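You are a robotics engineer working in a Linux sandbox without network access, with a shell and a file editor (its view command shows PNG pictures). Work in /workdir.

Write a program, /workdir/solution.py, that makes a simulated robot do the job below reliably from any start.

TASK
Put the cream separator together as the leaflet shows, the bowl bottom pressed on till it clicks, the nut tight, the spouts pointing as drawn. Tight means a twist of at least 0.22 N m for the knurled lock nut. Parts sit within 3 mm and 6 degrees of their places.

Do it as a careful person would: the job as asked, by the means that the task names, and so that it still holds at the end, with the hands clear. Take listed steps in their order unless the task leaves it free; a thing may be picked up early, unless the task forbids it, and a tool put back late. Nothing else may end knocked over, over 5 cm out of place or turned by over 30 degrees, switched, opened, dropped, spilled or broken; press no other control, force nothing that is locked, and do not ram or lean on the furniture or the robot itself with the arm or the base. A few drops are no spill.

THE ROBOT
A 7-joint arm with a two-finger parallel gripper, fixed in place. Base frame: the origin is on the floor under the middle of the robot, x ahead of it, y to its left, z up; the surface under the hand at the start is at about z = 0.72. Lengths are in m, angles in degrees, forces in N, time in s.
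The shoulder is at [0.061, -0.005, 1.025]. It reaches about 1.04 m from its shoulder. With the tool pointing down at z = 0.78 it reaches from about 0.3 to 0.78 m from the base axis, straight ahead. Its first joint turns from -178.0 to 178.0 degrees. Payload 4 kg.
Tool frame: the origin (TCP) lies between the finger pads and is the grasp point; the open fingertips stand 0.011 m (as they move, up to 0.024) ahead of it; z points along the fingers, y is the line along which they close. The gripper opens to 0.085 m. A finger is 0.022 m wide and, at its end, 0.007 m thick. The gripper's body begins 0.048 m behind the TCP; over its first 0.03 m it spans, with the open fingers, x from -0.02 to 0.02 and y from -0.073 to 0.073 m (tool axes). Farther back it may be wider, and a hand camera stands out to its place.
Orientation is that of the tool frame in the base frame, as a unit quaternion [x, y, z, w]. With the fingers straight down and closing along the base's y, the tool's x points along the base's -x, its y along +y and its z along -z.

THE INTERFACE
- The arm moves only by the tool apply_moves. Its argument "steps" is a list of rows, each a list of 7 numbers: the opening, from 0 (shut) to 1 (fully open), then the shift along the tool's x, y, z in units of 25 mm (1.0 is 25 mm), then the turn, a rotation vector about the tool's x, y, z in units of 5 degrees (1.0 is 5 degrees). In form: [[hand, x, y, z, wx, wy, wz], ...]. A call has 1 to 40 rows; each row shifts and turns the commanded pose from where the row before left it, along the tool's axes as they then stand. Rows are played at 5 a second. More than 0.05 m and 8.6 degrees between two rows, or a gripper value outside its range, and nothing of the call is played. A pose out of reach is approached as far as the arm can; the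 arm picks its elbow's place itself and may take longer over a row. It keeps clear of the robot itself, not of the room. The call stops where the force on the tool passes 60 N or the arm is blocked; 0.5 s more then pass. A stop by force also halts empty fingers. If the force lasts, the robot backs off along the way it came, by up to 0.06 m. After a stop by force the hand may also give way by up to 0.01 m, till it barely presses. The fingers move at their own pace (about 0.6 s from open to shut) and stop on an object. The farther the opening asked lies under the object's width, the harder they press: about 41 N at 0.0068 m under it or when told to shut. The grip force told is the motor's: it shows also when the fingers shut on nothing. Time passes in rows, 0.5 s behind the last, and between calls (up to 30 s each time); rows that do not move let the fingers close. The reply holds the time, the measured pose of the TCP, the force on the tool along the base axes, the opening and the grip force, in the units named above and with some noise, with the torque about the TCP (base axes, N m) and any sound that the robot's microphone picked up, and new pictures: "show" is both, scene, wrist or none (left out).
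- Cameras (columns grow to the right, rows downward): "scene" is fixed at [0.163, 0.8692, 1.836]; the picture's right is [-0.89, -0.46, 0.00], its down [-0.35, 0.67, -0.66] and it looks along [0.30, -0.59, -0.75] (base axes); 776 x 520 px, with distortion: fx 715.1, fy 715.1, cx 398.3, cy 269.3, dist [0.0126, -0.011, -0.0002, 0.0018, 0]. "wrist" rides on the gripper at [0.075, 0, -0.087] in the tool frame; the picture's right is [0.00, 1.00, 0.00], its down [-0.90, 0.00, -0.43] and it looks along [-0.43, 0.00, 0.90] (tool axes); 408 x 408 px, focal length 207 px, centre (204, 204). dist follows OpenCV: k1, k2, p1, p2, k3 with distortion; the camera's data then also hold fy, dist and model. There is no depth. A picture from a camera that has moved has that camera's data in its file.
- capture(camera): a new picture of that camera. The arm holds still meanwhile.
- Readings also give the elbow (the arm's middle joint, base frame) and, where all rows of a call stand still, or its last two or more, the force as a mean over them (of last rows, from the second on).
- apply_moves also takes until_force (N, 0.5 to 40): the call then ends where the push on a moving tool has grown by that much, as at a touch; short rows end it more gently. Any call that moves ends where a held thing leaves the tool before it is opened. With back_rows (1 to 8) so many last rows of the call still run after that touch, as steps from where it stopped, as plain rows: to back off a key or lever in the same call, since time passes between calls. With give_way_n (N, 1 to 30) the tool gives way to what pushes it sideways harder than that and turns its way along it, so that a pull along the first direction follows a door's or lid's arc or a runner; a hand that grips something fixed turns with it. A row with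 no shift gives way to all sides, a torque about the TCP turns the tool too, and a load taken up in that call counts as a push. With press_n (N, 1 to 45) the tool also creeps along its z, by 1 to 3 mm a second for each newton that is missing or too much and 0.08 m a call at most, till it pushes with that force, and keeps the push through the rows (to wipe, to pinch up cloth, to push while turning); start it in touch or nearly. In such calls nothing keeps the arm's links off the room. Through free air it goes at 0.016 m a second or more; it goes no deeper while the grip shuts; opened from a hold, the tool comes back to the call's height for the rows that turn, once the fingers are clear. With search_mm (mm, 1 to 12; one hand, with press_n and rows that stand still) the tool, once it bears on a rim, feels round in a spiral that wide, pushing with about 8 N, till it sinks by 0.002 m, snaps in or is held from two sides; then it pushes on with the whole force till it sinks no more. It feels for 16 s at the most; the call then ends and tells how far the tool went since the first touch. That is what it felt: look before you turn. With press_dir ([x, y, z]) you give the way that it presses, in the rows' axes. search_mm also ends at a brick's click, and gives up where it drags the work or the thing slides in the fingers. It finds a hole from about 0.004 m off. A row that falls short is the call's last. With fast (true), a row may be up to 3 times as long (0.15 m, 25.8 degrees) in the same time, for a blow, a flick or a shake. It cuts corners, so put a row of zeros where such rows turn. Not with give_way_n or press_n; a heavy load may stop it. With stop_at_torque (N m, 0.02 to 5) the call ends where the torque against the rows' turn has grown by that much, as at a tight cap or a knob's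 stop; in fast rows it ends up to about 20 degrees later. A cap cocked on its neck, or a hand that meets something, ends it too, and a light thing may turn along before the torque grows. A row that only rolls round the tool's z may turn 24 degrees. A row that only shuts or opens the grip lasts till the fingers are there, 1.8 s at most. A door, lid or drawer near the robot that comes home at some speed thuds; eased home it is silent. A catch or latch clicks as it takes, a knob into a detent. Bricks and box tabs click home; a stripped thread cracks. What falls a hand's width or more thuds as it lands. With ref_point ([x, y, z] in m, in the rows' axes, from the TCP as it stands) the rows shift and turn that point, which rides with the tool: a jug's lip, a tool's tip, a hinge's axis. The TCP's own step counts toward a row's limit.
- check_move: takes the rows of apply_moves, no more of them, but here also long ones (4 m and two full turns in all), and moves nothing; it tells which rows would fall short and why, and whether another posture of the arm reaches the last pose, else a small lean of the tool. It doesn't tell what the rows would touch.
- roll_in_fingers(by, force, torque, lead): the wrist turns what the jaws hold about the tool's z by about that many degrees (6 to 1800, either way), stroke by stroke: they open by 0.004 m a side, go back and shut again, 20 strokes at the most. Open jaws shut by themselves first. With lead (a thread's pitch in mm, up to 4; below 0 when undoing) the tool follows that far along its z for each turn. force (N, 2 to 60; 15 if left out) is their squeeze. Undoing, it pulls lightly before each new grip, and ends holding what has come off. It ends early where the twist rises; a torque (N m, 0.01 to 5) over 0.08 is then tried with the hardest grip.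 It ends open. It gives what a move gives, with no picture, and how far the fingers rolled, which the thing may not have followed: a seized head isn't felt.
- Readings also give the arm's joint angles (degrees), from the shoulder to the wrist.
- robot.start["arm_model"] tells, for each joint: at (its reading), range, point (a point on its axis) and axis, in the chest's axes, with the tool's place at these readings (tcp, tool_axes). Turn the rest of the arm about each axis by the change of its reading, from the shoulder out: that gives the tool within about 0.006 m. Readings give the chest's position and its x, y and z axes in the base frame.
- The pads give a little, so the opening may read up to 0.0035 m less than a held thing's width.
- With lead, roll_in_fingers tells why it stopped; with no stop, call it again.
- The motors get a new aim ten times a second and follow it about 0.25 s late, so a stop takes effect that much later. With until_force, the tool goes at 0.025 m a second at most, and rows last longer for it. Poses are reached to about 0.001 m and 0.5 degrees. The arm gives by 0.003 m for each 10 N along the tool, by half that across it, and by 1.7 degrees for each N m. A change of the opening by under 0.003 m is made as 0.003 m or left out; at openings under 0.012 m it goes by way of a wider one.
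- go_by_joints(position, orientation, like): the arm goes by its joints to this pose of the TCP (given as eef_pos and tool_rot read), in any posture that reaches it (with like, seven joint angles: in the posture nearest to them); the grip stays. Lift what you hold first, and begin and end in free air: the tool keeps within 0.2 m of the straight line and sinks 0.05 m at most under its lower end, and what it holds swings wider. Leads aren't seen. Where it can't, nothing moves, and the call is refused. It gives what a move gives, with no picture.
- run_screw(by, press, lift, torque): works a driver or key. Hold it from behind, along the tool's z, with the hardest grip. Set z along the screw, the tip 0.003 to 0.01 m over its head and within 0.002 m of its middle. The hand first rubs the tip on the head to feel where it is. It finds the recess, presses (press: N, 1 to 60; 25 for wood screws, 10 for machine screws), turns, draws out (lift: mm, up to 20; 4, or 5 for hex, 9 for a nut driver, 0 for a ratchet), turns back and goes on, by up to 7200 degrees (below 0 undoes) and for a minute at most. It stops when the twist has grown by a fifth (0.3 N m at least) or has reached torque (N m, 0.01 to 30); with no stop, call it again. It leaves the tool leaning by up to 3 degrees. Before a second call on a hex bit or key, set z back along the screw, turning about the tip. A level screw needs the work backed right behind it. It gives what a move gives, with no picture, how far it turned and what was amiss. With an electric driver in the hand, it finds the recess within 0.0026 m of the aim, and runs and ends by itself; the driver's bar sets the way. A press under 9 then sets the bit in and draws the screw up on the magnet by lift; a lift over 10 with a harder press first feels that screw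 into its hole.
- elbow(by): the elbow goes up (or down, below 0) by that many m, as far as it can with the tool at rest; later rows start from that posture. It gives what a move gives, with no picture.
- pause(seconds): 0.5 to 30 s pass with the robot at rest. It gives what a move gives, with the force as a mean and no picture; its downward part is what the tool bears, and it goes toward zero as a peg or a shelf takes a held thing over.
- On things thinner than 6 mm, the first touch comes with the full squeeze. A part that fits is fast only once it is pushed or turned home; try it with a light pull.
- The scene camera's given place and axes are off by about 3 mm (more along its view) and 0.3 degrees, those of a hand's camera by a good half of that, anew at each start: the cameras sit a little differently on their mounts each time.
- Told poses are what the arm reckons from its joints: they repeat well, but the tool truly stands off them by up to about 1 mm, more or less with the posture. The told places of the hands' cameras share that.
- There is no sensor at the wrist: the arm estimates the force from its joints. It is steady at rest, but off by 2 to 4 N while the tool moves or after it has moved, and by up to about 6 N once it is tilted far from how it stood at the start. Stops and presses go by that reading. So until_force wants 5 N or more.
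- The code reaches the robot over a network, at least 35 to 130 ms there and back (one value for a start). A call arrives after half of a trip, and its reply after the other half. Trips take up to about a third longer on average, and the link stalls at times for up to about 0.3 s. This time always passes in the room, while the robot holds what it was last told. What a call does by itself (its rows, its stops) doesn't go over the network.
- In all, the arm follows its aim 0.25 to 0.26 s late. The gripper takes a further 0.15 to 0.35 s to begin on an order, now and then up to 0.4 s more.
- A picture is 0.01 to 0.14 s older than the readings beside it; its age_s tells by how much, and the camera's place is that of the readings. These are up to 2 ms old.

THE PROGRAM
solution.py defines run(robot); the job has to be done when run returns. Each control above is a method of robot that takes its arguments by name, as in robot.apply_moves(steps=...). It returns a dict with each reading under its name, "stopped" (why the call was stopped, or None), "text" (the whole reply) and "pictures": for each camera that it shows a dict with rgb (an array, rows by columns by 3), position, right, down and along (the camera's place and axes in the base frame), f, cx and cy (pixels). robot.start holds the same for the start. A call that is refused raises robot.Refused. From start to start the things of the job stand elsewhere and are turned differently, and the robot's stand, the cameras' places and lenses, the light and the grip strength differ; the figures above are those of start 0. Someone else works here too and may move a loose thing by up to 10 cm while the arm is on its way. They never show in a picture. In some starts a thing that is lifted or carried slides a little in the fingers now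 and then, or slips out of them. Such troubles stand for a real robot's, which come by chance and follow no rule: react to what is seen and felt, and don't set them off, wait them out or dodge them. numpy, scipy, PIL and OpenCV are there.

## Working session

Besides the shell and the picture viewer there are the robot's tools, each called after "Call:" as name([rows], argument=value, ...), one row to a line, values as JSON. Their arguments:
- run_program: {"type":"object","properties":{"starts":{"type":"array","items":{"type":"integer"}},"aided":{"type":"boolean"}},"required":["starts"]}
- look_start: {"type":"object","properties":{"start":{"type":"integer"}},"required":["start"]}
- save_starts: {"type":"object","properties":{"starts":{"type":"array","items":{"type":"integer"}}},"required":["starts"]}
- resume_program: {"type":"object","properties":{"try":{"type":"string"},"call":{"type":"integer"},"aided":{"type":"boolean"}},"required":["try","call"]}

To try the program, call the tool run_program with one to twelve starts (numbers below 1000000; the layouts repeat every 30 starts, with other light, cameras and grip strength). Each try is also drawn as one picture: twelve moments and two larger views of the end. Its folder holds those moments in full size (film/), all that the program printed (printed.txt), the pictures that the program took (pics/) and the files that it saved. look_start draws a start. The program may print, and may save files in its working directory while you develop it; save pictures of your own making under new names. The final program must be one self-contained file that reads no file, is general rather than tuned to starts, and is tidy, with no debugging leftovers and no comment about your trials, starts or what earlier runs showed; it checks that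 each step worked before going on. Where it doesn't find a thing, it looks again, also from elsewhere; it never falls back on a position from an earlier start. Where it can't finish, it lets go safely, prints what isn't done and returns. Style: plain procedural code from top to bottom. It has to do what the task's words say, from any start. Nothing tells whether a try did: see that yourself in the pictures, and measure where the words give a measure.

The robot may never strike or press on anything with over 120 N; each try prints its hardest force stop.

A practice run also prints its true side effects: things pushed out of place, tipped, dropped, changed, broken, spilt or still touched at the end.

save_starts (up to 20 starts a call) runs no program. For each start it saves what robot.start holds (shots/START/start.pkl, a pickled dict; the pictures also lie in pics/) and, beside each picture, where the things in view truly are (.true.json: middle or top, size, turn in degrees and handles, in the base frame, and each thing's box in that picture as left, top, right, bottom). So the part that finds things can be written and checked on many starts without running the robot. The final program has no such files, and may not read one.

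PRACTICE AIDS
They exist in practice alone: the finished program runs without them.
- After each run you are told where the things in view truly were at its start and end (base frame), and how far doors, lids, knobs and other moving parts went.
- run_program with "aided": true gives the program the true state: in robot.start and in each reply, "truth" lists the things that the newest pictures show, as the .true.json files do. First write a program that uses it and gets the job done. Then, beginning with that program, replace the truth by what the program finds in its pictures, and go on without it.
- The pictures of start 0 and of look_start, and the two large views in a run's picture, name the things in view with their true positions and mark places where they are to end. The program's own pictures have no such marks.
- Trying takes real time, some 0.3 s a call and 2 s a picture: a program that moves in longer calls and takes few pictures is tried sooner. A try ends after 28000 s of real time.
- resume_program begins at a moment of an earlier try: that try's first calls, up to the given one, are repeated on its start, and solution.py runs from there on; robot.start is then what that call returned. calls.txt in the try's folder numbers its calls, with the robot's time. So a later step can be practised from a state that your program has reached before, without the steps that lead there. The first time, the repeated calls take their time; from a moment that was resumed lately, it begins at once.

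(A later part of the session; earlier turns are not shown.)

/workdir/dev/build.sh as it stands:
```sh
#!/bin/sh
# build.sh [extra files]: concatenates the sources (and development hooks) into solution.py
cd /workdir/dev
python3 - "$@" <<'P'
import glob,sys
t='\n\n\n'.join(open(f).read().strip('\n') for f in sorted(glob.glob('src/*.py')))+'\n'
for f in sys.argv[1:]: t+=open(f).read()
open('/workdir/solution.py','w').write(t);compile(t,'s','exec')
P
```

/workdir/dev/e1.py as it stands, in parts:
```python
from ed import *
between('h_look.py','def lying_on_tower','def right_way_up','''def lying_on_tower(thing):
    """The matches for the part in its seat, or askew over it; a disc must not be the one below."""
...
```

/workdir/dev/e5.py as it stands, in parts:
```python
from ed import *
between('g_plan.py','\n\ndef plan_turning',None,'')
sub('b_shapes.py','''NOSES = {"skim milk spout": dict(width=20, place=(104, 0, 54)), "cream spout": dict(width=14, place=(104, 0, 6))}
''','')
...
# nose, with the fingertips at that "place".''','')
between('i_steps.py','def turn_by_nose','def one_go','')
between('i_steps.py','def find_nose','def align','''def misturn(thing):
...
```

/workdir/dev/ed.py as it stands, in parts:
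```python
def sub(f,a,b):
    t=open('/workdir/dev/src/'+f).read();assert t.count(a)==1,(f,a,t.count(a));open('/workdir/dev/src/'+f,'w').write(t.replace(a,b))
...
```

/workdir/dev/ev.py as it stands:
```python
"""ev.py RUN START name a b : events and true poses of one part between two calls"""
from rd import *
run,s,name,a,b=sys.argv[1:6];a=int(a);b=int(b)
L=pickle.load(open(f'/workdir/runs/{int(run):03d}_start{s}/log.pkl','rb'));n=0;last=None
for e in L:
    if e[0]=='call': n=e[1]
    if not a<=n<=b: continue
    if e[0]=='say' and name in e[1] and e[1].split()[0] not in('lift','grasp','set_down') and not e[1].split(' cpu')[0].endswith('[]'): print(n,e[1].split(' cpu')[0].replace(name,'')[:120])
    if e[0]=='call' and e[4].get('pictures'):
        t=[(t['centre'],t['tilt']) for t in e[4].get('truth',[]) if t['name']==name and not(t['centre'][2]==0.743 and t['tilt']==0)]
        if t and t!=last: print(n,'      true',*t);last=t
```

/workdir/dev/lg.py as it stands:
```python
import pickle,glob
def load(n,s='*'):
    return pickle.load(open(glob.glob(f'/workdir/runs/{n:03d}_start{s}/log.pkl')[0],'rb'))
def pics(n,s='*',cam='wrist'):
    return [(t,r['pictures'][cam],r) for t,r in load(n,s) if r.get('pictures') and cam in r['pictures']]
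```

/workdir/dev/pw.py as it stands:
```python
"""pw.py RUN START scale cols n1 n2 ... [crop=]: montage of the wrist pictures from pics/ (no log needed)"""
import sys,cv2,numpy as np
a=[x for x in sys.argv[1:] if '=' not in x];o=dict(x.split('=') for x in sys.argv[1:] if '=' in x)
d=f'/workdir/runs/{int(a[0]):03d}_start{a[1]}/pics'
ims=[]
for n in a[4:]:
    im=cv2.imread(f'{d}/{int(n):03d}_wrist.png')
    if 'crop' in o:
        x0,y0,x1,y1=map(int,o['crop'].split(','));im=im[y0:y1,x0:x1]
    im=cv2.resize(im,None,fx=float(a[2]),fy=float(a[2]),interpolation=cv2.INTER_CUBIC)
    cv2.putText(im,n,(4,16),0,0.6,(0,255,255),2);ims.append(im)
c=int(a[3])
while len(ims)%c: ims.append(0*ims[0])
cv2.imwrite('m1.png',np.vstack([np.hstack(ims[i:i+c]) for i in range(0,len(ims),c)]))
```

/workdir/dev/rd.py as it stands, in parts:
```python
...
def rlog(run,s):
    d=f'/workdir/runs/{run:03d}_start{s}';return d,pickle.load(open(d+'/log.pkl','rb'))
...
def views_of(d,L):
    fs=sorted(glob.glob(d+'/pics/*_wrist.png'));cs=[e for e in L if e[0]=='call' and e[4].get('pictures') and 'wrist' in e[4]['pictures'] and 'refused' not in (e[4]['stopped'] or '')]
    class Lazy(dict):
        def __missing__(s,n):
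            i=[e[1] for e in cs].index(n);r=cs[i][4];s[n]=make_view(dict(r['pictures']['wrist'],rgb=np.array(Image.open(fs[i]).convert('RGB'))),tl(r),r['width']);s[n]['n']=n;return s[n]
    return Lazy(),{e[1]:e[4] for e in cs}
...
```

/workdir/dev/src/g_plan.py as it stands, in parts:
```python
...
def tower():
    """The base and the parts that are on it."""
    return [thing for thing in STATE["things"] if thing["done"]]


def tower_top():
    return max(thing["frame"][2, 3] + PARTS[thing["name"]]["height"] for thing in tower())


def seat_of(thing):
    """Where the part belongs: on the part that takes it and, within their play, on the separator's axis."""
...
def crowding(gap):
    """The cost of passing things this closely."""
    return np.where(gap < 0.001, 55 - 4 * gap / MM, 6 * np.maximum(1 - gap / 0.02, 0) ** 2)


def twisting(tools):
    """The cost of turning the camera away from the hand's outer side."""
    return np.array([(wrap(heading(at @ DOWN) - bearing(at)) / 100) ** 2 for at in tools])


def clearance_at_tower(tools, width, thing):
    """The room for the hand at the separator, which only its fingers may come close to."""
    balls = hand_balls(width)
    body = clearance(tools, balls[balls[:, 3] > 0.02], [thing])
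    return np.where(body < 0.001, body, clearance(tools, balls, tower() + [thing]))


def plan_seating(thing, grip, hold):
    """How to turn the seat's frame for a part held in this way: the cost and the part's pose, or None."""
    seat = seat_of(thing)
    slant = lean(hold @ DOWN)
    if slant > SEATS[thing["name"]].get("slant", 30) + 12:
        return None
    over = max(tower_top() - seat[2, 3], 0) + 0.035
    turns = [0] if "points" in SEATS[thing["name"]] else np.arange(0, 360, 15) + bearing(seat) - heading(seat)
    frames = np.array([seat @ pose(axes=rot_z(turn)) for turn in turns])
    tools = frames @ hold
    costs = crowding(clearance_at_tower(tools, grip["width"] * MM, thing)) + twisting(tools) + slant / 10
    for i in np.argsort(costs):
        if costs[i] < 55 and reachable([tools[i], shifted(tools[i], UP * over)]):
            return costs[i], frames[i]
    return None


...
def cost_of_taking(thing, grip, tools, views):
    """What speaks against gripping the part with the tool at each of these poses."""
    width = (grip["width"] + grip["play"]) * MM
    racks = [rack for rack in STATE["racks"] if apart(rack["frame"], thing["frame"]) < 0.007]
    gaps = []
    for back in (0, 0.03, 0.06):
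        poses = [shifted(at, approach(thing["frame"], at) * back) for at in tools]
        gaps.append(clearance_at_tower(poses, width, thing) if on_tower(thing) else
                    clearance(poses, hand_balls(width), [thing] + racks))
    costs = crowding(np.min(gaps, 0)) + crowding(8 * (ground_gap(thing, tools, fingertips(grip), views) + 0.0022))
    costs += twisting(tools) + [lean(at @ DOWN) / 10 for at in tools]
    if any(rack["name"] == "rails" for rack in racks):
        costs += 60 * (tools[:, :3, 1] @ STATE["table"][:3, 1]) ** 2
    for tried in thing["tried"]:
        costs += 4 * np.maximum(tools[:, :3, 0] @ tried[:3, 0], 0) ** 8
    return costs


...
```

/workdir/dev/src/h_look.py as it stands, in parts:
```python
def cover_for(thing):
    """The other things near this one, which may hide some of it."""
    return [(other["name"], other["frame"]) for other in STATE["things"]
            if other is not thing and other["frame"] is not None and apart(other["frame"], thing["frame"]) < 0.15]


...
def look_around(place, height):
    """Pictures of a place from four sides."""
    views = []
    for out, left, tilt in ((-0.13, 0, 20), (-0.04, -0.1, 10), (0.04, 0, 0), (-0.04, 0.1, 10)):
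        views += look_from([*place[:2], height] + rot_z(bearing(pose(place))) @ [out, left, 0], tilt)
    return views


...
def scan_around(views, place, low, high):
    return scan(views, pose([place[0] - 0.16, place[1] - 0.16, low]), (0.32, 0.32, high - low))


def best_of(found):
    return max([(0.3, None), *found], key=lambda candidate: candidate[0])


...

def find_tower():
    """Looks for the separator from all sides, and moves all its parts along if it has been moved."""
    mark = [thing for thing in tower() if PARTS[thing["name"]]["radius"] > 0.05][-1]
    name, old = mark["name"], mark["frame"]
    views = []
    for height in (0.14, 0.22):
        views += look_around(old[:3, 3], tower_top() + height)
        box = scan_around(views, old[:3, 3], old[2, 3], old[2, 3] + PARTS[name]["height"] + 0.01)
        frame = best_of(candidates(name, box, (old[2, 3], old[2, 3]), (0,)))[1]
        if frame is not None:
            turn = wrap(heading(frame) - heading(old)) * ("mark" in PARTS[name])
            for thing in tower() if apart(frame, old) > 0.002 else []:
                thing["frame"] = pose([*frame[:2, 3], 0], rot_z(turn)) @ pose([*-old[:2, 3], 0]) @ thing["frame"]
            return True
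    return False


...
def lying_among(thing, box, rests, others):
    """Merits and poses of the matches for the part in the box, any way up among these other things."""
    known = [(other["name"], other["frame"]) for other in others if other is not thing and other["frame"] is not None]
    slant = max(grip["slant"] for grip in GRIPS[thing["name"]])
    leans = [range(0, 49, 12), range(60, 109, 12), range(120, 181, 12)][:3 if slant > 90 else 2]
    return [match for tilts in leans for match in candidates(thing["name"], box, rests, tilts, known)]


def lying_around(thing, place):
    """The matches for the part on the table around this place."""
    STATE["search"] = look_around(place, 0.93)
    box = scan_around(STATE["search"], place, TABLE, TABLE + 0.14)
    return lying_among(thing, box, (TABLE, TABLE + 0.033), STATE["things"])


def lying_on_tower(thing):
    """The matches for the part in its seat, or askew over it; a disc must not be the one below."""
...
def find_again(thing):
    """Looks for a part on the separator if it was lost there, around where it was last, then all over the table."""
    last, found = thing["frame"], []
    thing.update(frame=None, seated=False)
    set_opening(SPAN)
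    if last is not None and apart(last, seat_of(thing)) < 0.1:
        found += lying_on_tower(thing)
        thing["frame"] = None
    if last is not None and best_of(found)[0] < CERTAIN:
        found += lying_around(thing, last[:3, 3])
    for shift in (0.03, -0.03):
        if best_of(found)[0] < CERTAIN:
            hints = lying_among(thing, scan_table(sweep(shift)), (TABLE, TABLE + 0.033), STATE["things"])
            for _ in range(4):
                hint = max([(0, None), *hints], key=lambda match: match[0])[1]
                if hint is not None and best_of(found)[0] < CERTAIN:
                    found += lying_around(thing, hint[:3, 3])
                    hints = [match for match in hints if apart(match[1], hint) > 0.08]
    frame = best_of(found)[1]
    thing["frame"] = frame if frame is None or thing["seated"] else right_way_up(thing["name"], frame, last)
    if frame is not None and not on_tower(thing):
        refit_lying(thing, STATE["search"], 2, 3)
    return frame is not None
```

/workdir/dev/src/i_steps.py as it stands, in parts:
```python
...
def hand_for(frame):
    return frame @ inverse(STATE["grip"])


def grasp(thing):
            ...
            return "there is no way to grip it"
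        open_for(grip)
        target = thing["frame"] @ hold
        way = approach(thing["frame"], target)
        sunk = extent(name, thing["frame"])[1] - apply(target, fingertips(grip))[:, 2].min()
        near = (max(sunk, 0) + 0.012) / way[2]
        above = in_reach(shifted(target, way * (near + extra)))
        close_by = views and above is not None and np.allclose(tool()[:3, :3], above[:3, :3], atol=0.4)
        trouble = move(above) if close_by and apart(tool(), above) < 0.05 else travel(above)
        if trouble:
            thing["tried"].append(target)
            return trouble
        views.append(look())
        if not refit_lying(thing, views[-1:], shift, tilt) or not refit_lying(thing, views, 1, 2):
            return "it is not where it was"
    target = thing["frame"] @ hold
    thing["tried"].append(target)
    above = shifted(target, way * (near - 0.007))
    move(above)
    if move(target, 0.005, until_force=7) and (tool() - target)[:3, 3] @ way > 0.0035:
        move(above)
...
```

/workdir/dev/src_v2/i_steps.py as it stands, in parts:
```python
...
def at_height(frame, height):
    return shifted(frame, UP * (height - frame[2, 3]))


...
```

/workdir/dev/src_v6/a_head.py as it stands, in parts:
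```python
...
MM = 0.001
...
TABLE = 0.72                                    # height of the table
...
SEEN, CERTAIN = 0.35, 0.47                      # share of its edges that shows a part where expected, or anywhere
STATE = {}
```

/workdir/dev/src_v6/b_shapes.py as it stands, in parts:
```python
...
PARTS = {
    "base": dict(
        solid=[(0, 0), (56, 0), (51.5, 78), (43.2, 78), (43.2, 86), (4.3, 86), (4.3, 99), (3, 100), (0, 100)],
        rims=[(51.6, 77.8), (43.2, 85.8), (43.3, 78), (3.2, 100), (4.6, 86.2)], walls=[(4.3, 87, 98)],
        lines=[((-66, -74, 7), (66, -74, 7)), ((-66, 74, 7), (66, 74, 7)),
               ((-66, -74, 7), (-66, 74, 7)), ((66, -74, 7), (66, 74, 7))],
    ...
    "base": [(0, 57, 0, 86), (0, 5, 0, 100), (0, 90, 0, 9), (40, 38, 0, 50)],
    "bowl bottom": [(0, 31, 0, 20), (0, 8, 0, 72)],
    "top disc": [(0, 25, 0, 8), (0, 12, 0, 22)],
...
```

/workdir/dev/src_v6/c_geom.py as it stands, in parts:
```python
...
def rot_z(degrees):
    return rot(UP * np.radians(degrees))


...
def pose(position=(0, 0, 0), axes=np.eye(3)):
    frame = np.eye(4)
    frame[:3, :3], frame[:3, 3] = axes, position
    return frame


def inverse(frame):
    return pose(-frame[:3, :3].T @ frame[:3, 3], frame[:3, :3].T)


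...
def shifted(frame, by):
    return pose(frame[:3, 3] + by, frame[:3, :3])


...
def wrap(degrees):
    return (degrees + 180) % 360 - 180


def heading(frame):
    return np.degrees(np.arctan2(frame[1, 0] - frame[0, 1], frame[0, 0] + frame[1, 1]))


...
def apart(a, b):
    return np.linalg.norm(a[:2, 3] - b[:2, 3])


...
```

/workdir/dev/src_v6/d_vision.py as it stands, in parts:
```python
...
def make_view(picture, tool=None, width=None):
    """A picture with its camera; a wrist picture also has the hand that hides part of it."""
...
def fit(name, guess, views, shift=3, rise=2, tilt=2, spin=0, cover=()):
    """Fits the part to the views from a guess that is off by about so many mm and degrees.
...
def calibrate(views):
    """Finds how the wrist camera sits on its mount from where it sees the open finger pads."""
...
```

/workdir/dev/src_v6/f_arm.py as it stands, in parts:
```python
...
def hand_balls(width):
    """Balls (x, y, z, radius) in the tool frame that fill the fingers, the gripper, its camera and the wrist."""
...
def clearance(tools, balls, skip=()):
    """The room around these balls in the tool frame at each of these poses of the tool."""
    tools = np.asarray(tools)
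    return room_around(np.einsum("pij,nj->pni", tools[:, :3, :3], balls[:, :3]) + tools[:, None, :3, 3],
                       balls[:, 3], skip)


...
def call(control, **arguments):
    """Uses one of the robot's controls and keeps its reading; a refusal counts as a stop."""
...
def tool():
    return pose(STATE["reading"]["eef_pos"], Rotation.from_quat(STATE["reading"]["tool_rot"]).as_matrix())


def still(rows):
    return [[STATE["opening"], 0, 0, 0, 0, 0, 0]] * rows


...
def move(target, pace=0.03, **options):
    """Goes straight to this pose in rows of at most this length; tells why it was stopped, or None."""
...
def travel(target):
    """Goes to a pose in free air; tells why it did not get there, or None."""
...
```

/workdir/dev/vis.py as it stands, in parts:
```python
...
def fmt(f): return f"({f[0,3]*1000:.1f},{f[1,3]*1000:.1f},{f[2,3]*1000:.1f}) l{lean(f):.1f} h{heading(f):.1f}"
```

View /workdir/dev/m1.png

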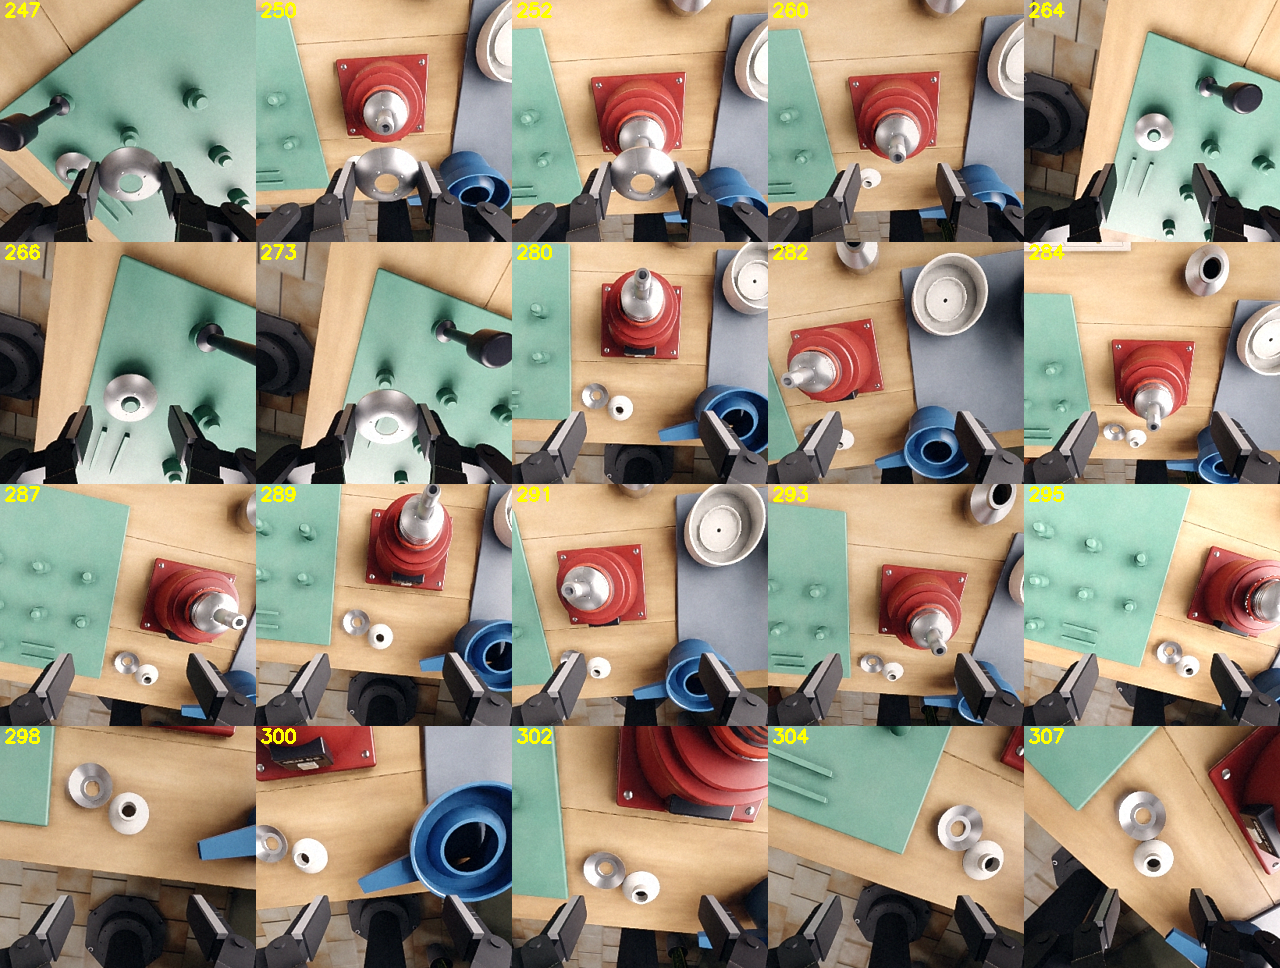

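```bash
cd /workdir/dev; cat drop.py res.py x6.py; cat off.py | head -30; python3 ev.py 38 53 "milk tank" 0 2000 | cut -c1-220 | head -50
```

```text
# ---- practice only: lets go of some parts on their way ----
_D={}
_carry=carry_over_seat;_travel=travel
def carry_over_seat(thing):
    if not _D:
        rng=_D['rng']=np.random.default_rng(int(abs(STATE['table'][0,3]*1e7+STATE['table'][1,3]*1e6))+SEED)
        _D['names']=list(rng.choice(NAMES,COUNT,replace=False));print('drops:',*_D['names'],sep=' / ')
    _D['now']=thing['name'] in _D['names'] and (thing['name']!='cone disc' or _D['rng'].random()<0.4)
    try: return _carry(thing)
    finally: _D['now']=False
def travel(target):
    if not _D.get('now') or target is None or not STATE['held']: return _travel(target)
    way=way_to(target,False)
    if not way: return _travel(target)
    _D['now']=False;_D['names'].remove(STATE['held']['name'])
    pts=[tool()]+[s for s,_ in way];k=int(np.argmax([apart(a,b) for a,b in zip(pts,pts[1:])]))
    for s,a in way[:k]: swing(s,a)
    f=_D['rng'].uniform(0.05,0.85);a0=np.array(STATE['reading']['joint angles']);mid=a0+(way[k][1]-a0)*f
    swing(arm_at(mid)[0],mid)
    v=(arm_at(mid+(way[k][1]-a0)*0.02)[0]-arm_at(mid)[0])[:3,3];v=tool()[:3,:3].T@v/np.linalg.norm(v)*_D['rng'].uniform(0.1,0.45)
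    op=min((STATE['jaws']['width']+_D['rng'].uniform(2,8))*MM/SPAN,1)
    feel('apply_moves',steps=[[op,*v.tolist(),0,0,0]]*4);_say('dropped',STATE['held']['name'],'->',_f(tool()@STATE['grip']))
    call('apply_moves',steps=[[op,0,0,0,0,0,0]]*3)
    call('apply_moves',steps=still(3))
    return 'the held thing left the tool (practice)'
SEED=0;COUNT=4
NAMES=["bowl bottom","rubber ring","cone disc","top disc","bowl hood","lock nut","skim milk spout","cream spout","float chamber","float","milk tank","tap pin"]
"""res.py RUN START CALL experiment.py : builds solution.py that resumes with the STATE last logged at or before CALL"""
import sys,base64,subprocess,pickle
run,s,n,ex=int(sys.argv[1]),sys.argv[2],int(sys.argv[3]),sys.argv[4]
d=f'/workdir/runs/{run:03d}_start{s}';L=pickle.load(open(d+'/log.pkl','rb'))
e=[e for e in L if e[0]=='enter' and e[3]<=n][-1];print('state from',e[1:4])
am=[e for e in L if e[0]=='call'][0][4].get('arm_model')
open('_res.py','w').write(f'''
import base64
def resume(robot):
    prepare_parts();STATE.update(_pk.loads(base64.b64decode({base64.b64encode(e[4])!r})))
    robot.start.setdefault('arm_model',{am!r})
    STATE.update(robot=robot,reading=robot.start,survey=[],search=[],pinching=False);_N[0]={n}
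    if {e[3]!=n}: STATE['aim']=tool();STATE['opening']={[x for x in L if x[0]=='call' and x[1]<=n and 'steps' in x[3]][-1][3]['steps'][-1][0]}
    _L.append(('call',{n},'start',{{}},_slim(robot.start)))
'''+open(ex).read())
subprocess.run(['./build.sh','hook.py','_res.py'])

def run(robot):
    _L.append(('call',0,'start',{},_slim(robot.start)))
    try:
        prepare_parts()
        things = [dict(name=name, frame=None, seated=False, fast=False, done=name == "base", tried=[]) for name in ["base"] + ORDER]
        STATE.update(robot=robot, reading=robot.start, things=things, racks=[], mount=np.eye(4), leaflet=None, held=None, pinching=False, opening=1.0, sounds="", setbacks=0)
        STATE["aim"] = tool(); survey()
        print(mount(things[1]));print(mount(things[2]))
        for k,th in enumerate(things[3:6]):
            if False:
                grasp(th) or lift(th); empty_hand()
            else:
                # turn it over: take it with a leaning hand and let go of it past the vertical
                keep=GRIPS["cone disc"];GRIPS["cone disc"]=keep[:1]
                g=keep[0];opts=[(c,h) for t in (60,-60) for around in [holds(th['frame'],g,t,1)] for c,h in zip(cost_of_taking(th,g,th['frame']@around,STATE['survey']),around)]
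                h=next(h for c,h in sorted(opts,key=lambda o:o[0]) if reachable([th['frame']@h,shifted(th['frame']@h,UP*0.07)]))
                pg=plan_grip;globals()['plan_grip']=lambda *a:(g,h)
                print('tilted',grasp(th) or lift(th));globals()['plan_grip']=pg;GRIPS["cone disc"]=keep
                if STATE['held']:
                    STATE['grip']=turned_over('cone disc',STATE['grip']);th['frame']=tool()@STATE['grip']
                empty_hand()
            find_again(th);print(k,'lies',_f(th['frame']),[(t['centre'],t['tilt']) for t in STATE['reading'].get('truth',[]) if t['name']=='cone disc' and np.linalg.norm(np.array(t['centre'])-th['frame'][:3,3])<0.03])
            t=mount(th);print(k,'->',t)
            if t: break
        empty_hand();look()
    finally: _pk.dump(_L,open('log.pkl','wb'))
"""offline helper: restore(run,start,what,index) loads the logged STATE"""
from rd import *
class _R: pass
def restore(run,s,what='take',name=None,k=0):
    d,L=rlog(run,s);W,R=views_of(d,L)
    es=[e for e in L if e[0]=='enter' and e[1]==what and name in(None,e[2])];e=es[k]
    STATE.update(pickle.loads(e[4]));r=_R();r.start=R[min(R)];STATE.update(search=[],pinching=False,robot=r,reading=[x[4] for x in L if x[0]=="call" and x[1]<=e[3]][-1])
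    first=[x[3] for x in L if x[0]=='enter' and x[1]=='mount']
    ns=[n for n in R if R[n].get('pictures') and n>0 and n<=(first[0] if first else 999)]
    STATE['survey']=[W[n] for n in ns]
    return d,L,W,R,e[3]
0       true ([0.657, -0.259, 0.768], 0)
417 plan_grip  -> w5 d12 (-26.7,-73.3,82.5)l0.0h160
420 plan_grip  -> w5 d12 (-26.7,-73.3,82.5)l0.0h160
428       true ([0.657, -0.257, 0.828], 1)
431       true ([0.551, 0.041, 0.996], 3)
433       true ([0.487, 0.015, 1.018], 20)
435       true ([0.574, -0.068, 1.015], 10)
437       true ([0.636, 0.049, 1.014], 1)
439       true ([0.557, 0.137, 1.015], 10)
441       true ([0.486, 0.014, 1.094], 18)
443       true ([0.572, -0.068, 1.089], 9)
445       true ([0.633, 0.049, 1.089], 2)
447       true ([0.556, 0.137, 1.089], 8)
447 put  -> the separator was not found
450       true ([0.547, 0.041, 0.993], 3)
452       true ([0.579, 0.116, 0.983], 2)
456 put  -> None
459       true ([0.58, 0.116, 0.959], 0)
459 sits_at  -> True
459 check  -> None
459 align  -> None
459 mount  -> None
492       true ([0.58, 0.115, 0.959], 0)
```

```bash
cd /workdir/dev; python3 - <<'P'
from ed import sub
sub('h_look.py','''    """The matches for the part on the table around this place."""
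    STATE["search"] = look_around(place, 0.93)
    box = scan_around(STATE["search"], place, TABLE, TABLE + 0.14)
    return lying_among(thing, box, (TABLE, TABLE + 0.033), STATE["things"])
''','''    """The matches for the part on the table around this place; others there that were shifted are found anew."""
    views = STATE["search"] = look_around(place, 0.93)
    box, rests = scan_around(views, place, TABLE, TABLE + 0.14), (TABLE, TABLE + 0.033)
    stayed, gone = [], []
    for other in STATE["things"]:
        near = not other["done"] and other["frame"] is not None and apart(other["frame"], pose(place)) < 0.12
        unseen = near and fit(other["name"], other["frame"], views, 2, 2, 3, 0, cover_for(other))[1] < SEEN
        (gone if unseen else stayed).append(other)
    matches = lying_among(thing, box, rests, stayed)
    for other in gone:
        merit, frame = best_of(lying_among(other, box, rests, stayed))
        if merit > CERTAIN and all(own < merit for own, at in matches if apart(at, frame) < 0.015):
            other["frame"] = frame
            matches = [match for match in matches if apart(match[1], frame) > 0.015]
    return matches
''')
P
cat > t40.py <<'P'
import sys,json,cv2,time
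from rd import *
import glob
def views(run,s,ns):
    out=[]
    for n in ns:
        p=json.load(open(f'/workdir/runs/{run:03d}_start{s}/pics/{n:03d}_wrist.json'))
        p['rgb']=cv2.imread(f'/workdir/runs/{run:03d}_start{s}/pics/{n:03d}_wrist.png')[:,:,::-1]
        cam=pose(p['position'],np.array([p['right'],p['down'],p['along']]).T)
        a=np.radians(25.4)
        M=pose([0.075,0,-0.087],np.array([[0,1,0],[-np.cos(a),0,-np.sin(a)],[-np.sin(a),0,np.cos(a)]]).T)
        out.append(make_view(p,cam@inverse(M),0.085))
    return out
P
cat ../runs/039_start74/pics/298_wrist.json; head -30 rd.py
```

```text
{"position": [0.4657, 0.0448, 0.9261], "right": [0.1225, -0.9925, 0.0058], "down": [-0.9876, -0.1214, 0.0997], "along": [-0.0982, -0.0179, -0.995], "f": 206.8, "cx": 204.0, "cy": 204.0, "age_s": 0.024}"""rd.py RUN START [from-call [to-call]]: readable log"""
import sys,json,os
from vis import *
from PIL import Image
def rlog(run,s):
    d=f'/workdir/runs/{run:03d}_start{s}';return d,pickle.load(open(d+'/log.pkl','rb'))
def tl(r): return pose(r['eef_pos'],Rotation.from_quat(r['tool_rot']).as_matrix())
def views_of(d,L):
    fs=sorted(glob.glob(d+'/pics/*_wrist.png'));cs=[e for e in L if e[0]=='call' and e[4].get('pictures') and 'wrist' in e[4]['pictures'] and 'refused' not in (e[4]['stopped'] or '')]
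    class Lazy(dict):
        def __missing__(s,n):
            i=[e[1] for e in cs].index(n);r=cs[i][4];s[n]=make_view(dict(r['pictures']['wrist'],rgb=np.array(Image.open(fs[i]).convert('RGB'))),tl(r),r['width']);s[n]['n']=n;return s[n]
    return Lazy(),{e[1]:e[4] for e in cs}
def foot(t):
    n,f=tpose(t);return n,f
if __name__=='__main__':
    d,L=rlog(int(sys.argv[1]),sys.argv[2]);a=int(sys.argv[3]) if len(sys.argv)>3 else 0;b=int(sys.argv[4]) if len(sys.argv)>4 else 9999
    n=0;P={e[1]:e[4] for e in L if e[0]=='call'}
    for e in L:
        if e[0]=='call': n=e[1]
        if not a<=n<=b: continue
        if e[0]=='call':
            r=e[4];k={x:y for x,y in e[3].items() if x not in('steps','position','orientation','like')}
            if 'show' in k: continue
            print(f"{n} {e[2][:5]} t{r['t']:.0f} {fmt(tl(r)@DOWN)} F{np.round(r['ft_force']).astype(int).tolist()} w{r['width']*1000:.1f}/{r['gripper_force']:.0f}",k or '',r['stopped'] or '',*[f'{x}={y}' for x,y in r.items() if not x.startswith(('joints allow','stopped in')) and x not in('stopped','text','t','eef_pos','tool_rot','ft_force','ft_torque','width','gripper_force','joint angles','elbow','chest position','chest axes','pictures','truth','arm_model')])
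        elif e[0]=='say': print('  #',e[1][:400])
        elif e[0]=='fit':
            tr=[(np.linalg.norm(f[:3,3]-e[6][:3,3]),f,t) for t in P[e[3][-1]].get('truth',[]) for m,f in [foot(t)] if m==e[1]] if e[3] and e[3][-1] in P else []
            s=''
            if tr: dd,f,t=min(tr,key=lambda x:x[0]);c=lambda g:apply(g,UP*PARTS[e[1]]['height']/2);s=f"err{np.round((c(e[6])-c(f))*1000,1).tolist()} z{f[2,3]*1000:.1f} tilt{t['tilt']}"
```

```bash
cd /workdir/dev; cat vis.py | head -12; cat > t40.py <<'P'
from rd import *
import vis,time
d,L=rlog(38,53);W,R=views_of(d,L);n=sorted(R)[3];M=inverse(W[n]['tool'])@W[n]['told']
def views(run,s,ns):
    out=[]
    for n in ns:
        p=json.load(open(f'/workdir/runs/{run:03d}_start{s}/pics/{n:03d}_wrist.json'))
        p['rgb']=cv2.imread(f'/workdir/runs/{run:03d}_start{s}/pics/{n:03d}_wrist.png')[:,:,::-1]
        v=make_view(p);out.append(dict(v,tool=v['told']@inverse(M),width=0.085))
    return out
if __name__=='__main__':
    STATE['mount']=np.eye(4);print(calibrate(views(39,74,[3,6,8,11,13,16,18,21,23])))
    top=dict(name='top disc',frame=pose([0.541,0.081,0.72]),done=False);disc=dict(name='cone disc',frame=None,done=False)
    base=dict(name='base',frame=pose([0.68,0.015,0.72],rot_z(180)),done=True)
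    for ns in([298,300,302,304],[300,302,304,307]):
        top['frame']=pose([0.541,0.081,0.72])
        STATE['things']=[base,top,disc];V=views(39,74,ns)
        g=lying_around.__globals__;g['look_around']=lambda *a:V
        print('old top fit',fit('top disc',top['frame'],V,2,2,3,0)[1])
        ca=g['candidates']
        def c2(*a,**k):
            r=ca(*a,**k);print(a[0],[(round(float(m),2),fmt(f)) for m,f in sorted(r,key=lambda c:-c[0])[:3]]);return r
        g['candidates']=c2
        t=time.time();r=lying_around(disc,np.array([0.56,0.1,0.72]));g['candidates']=ca
        print(fmt(best_of(r)[1]),best_of(r)[0],fmt(top['frame']),time.time()-t)
P
./build.sh; python3 t40.py
```

```text
import glob,pickle,sys
STATE={};FAINT=0.01
for f in sorted(x[17:-3] for x in glob.glob('/workdir/dev/src/*.py')):
    try: exec(compile(open(f'/workdir/dev/src/{f}.py').read(),f,'exec'))
    except FileNotFoundError: pass
STATE['mount']=np.eye(4); prepare_parts()
from lg import *; from mont import mont
def V(r,cam='wrist'):
    if cam=='scene': return make_view(r['pictures'][cam])
    return make_view(r['pictures'][cam],pose(r['eef_pos'],Rotation.from_quat(r['tool_rot']).as_matrix()),r['width'])
NM={'separator base':'base','knurled lock nut':'lock nut'}
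def tpose(t):
0.7251045831714007
old top fit 0.16877908047635415
cone disc [(0.8, '(514.9,50.2,720.4) l0.8 h-0.0'), (0.59, '(538.5,98.0,729.9) l0.8 h-0.0')]
cone disc [(0.37, '(451.3,240.5,744.8) l68.4 h-0.1'), (0.29, '(463.9,228.4,776.4) l68.4 h-0.3'), (0.26, '(546.5,93.2,743.5) l69.3 h1.6')]
cone disc [(0.71, '(538.5,98.0,731.7) l179.1 h-94.9'), (0.46, '(514.9,50.2,722.6) l178.9 h-34.8'), (0.44, '(616.3,7.8,767.5) l95.4 h-15.4')]
top disc [(0.89, '(514.9,50.3,720.0) l0.6 h-0.0'), (0.46, '(538.5,98.0,729.3) l1.0 h0.0')]
top disc [(0.27, '(532.0,55.6,743.9) l108.7 h1.0')]
top disc [(0.35, '(538.5,98.1,732.5) l179.1 h66.9')]
(538.5,98.0,731.7) l179.1 h-94.9 0.7098518991461898 (514.9,50.3,720.0) l0.6 h-0.0 9.591755390167236
old top fit 0.15216902551625494
cone disc [(0.82, '(514.8,50.0,720.4) l1.0 h-0.0'), (0.78, '(538.5,98.0,729.8) l1.2 h-0.0')]
cone disc [(0.38, '(451.0,168.0,744.4) l68.9 h-0.2'), (0.35, '(614.9,12.4,753.0) l95.3 h-0.1'), (0.35, '(495.9,-47.2,755.8) l77.4 h1.2')]
cone disc [(0.74, '(538.5,98.0,731.7) l178.9 h-138.9'), (0.29, '(525.5,54.2,743.1) l124.4 h-45.0'), (0.27, '(405.3,21.7,770.2) l114.7 h-9.6')]
top disc [(0.93, '(514.7,50.2,719.8) l0.6 h-0.0'), (0.62, '(538.5,98.0,729.2) l1.2 h-0.0')]
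top disc []
top disc [(0.35, '(538.5,98.0,732.4) l179.1 h26.4')]
(538.5,98.0,729.8) l1.2 h-0.0 0.77941565538195 (514.7,50.2,719.8) l0.6 h-0.0 9.298869609832764
```

```bash
cd /workdir/dev; python3 - <<'P'
from ed import sub
sub('b_shapes.py','''"bowl bottom": [(0, 31, 0, 20), (0, 8, 0, 72)],''','''"bowl bottom": [(0, 31, 0, 10), (0, 23, 0, 15), (0, 15, 0, 20), (0, 8, 0, 72)],''')
sub('g_plan.py','''def clearance_at_tower(tools, width, thing):
    """The room for the hand at the separator, which only its fingers may come close to."""
    balls = hand_balls(width)
    body = clearance(tools, balls[balls[:, 3] > 0.02], [thing])
    return np.where(body < 0.001, body, clearance(tools, balls, tower() + [thing]))
''','''def clearance_at_tower(tools, width, thing, near):
    """The room for the hand at the separator, where only its fingers may come close, and only to the near parts."""
    balls = hand_balls(width)
    body = clearance(tools, balls[balls[:, 3] > 0.02], [thing])
    return np.where(body < 0.001, body, clearance(tools, balls, near + [thing]))
''')
sub('g_plan.py','''    costs = crowding(clearance_at_tower(tools, grip["width"] * MM, thing)) + twisting(tools) + slant / 10
''','''    costs = crowding(clearance_at_tower(tools, grip["width"] * MM, thing, tower())) + twisting(tools) + slant / 10
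''')
sub('g_plan.py','''    gaps = []
    for back in (0, 0.03, 0.06):''','''    gaps, near = [], [part for part in tower() if part["name"] != "bowl bottom"]
    for back in (0, 0.03, 0.06):''')
sub('g_plan.py','''clearance_at_tower(poses, width, thing) if''','''clearance_at_tower(poses, width, thing, near) if''')
sub('i_steps.py','''        trouble = move(above) if close_by and apart(tool(), above) < 0.05 else travel(above)
''','''        trouble = move(above, until_force=12) if close_by and apart(tool(), above) < 0.05 else travel(above)
''')
sub('i_steps.py','''    move(above)
    if move(target, 0.005, until_force=7) and (tool() - target)[:3, 3] @ way > 0.0035:
        move(above)
        return "the fingers met something"
''','''    stopped = move(above, until_force=12) or move(target, 0.005, until_force=7)
    if stopped and (tool() - target)[:3, 3] @ way > 0.0035:
        move(shifted(tool(), way * near))
        return "the fingers met something"
''')
sub('h_look.py','''            turn = wrap(heading(frame) - heading(old)) * ("mark" in PARTS[name])
            for thing in tower() if apart(frame, old) > 0.002 else []:
''','''            turn = wrap(heading(frame) - heading(old)) * ("mark" in PARTS[name])
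            here, there = (fit(name, at, views, 0.3, 0.2, 0.1)[1] for at in (frame, old))
            for thing in tower() if apart(frame, old) > 0.002 and here > there else []:
''')
sub('h_look.py','''    if last is not None and apart(last, seat_of(thing)) < 0.1:
        found += lying_on_tower(thing)
''','''    find_tower()
    if last is not None and apart(last, seat_of(thing)) < 0.1:
        found += lying_on_tower(thing)
''')
P
grep -n "def move" -A20 src/f_arm.py | head -3; cat > ringdrop.py <<'P'


# ---- practice only: lets go of the ring beside the axis, over the tube ----
_R={}
_lower=lower
def lower(thing):
    if thing['name']!='rubber ring' or _R: return _lower(thing)
    rng=_R['rng']=np.random.default_rng(int(abs(STATE['table'][0,3]*1e7+STATE['table'][1,3]*1e6)))
    a=rng.uniform(0,7);d=rng.uniform(0.010,0.019);seat=seat_of(thing)@STATE['turn']
    move(hand_for(shifted(at_height(seat,tower_top()+0.006),d*np.array([np.cos(a),np.sin(a),0]))))
    print('dropped by',round(d*1000))
    call('apply_moves',steps=[[0.2,0,0,0,0,0,0]]*3);call('apply_moves',steps=still(3))
    return 'it is not in the hand'
_mount=mount
def mount(thing):
    return 'enough' if thing['name']=='cone disc' else _mount(thing)
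P
./build.sh hook.py ringdrop.py
```

```text
151:def move(target, pace=0.03, **options):
152-    """Goes straight to this pose in rows of at most this length; tells why it was stopped, or None."""
153-    for _ in range(2):
```

```bash
cd /workdir/dev; python3 - <<'P'
from ed import sub
sub('h_look.py','''    find_tower()
    if last is not None and apart(last, seat_of(thing)) < 0.1:
        found += lying_on_tower(thing)
''','''    at_tower = last is not None and apart(last, seat_of(thing)) < 0.1
    if not at_tower or PARTS[thing["name"]]["radius"] < 0.05:
        find_tower()
    if at_tower:
        found += lying_on_tower(thing)
''')
sub('h_look.py','''    """Looks for a part on the separator if it was lost there, around where it was last, then all over the table."""
''','''    """Looks for a part on the separator if it was lost there, around where it was last, then all over the table.

    The separator is measured anew first, unless the part may hide it.
    """
''')
P
./build.sh hook.py ringdrop.py
```

```text
(no output)
```

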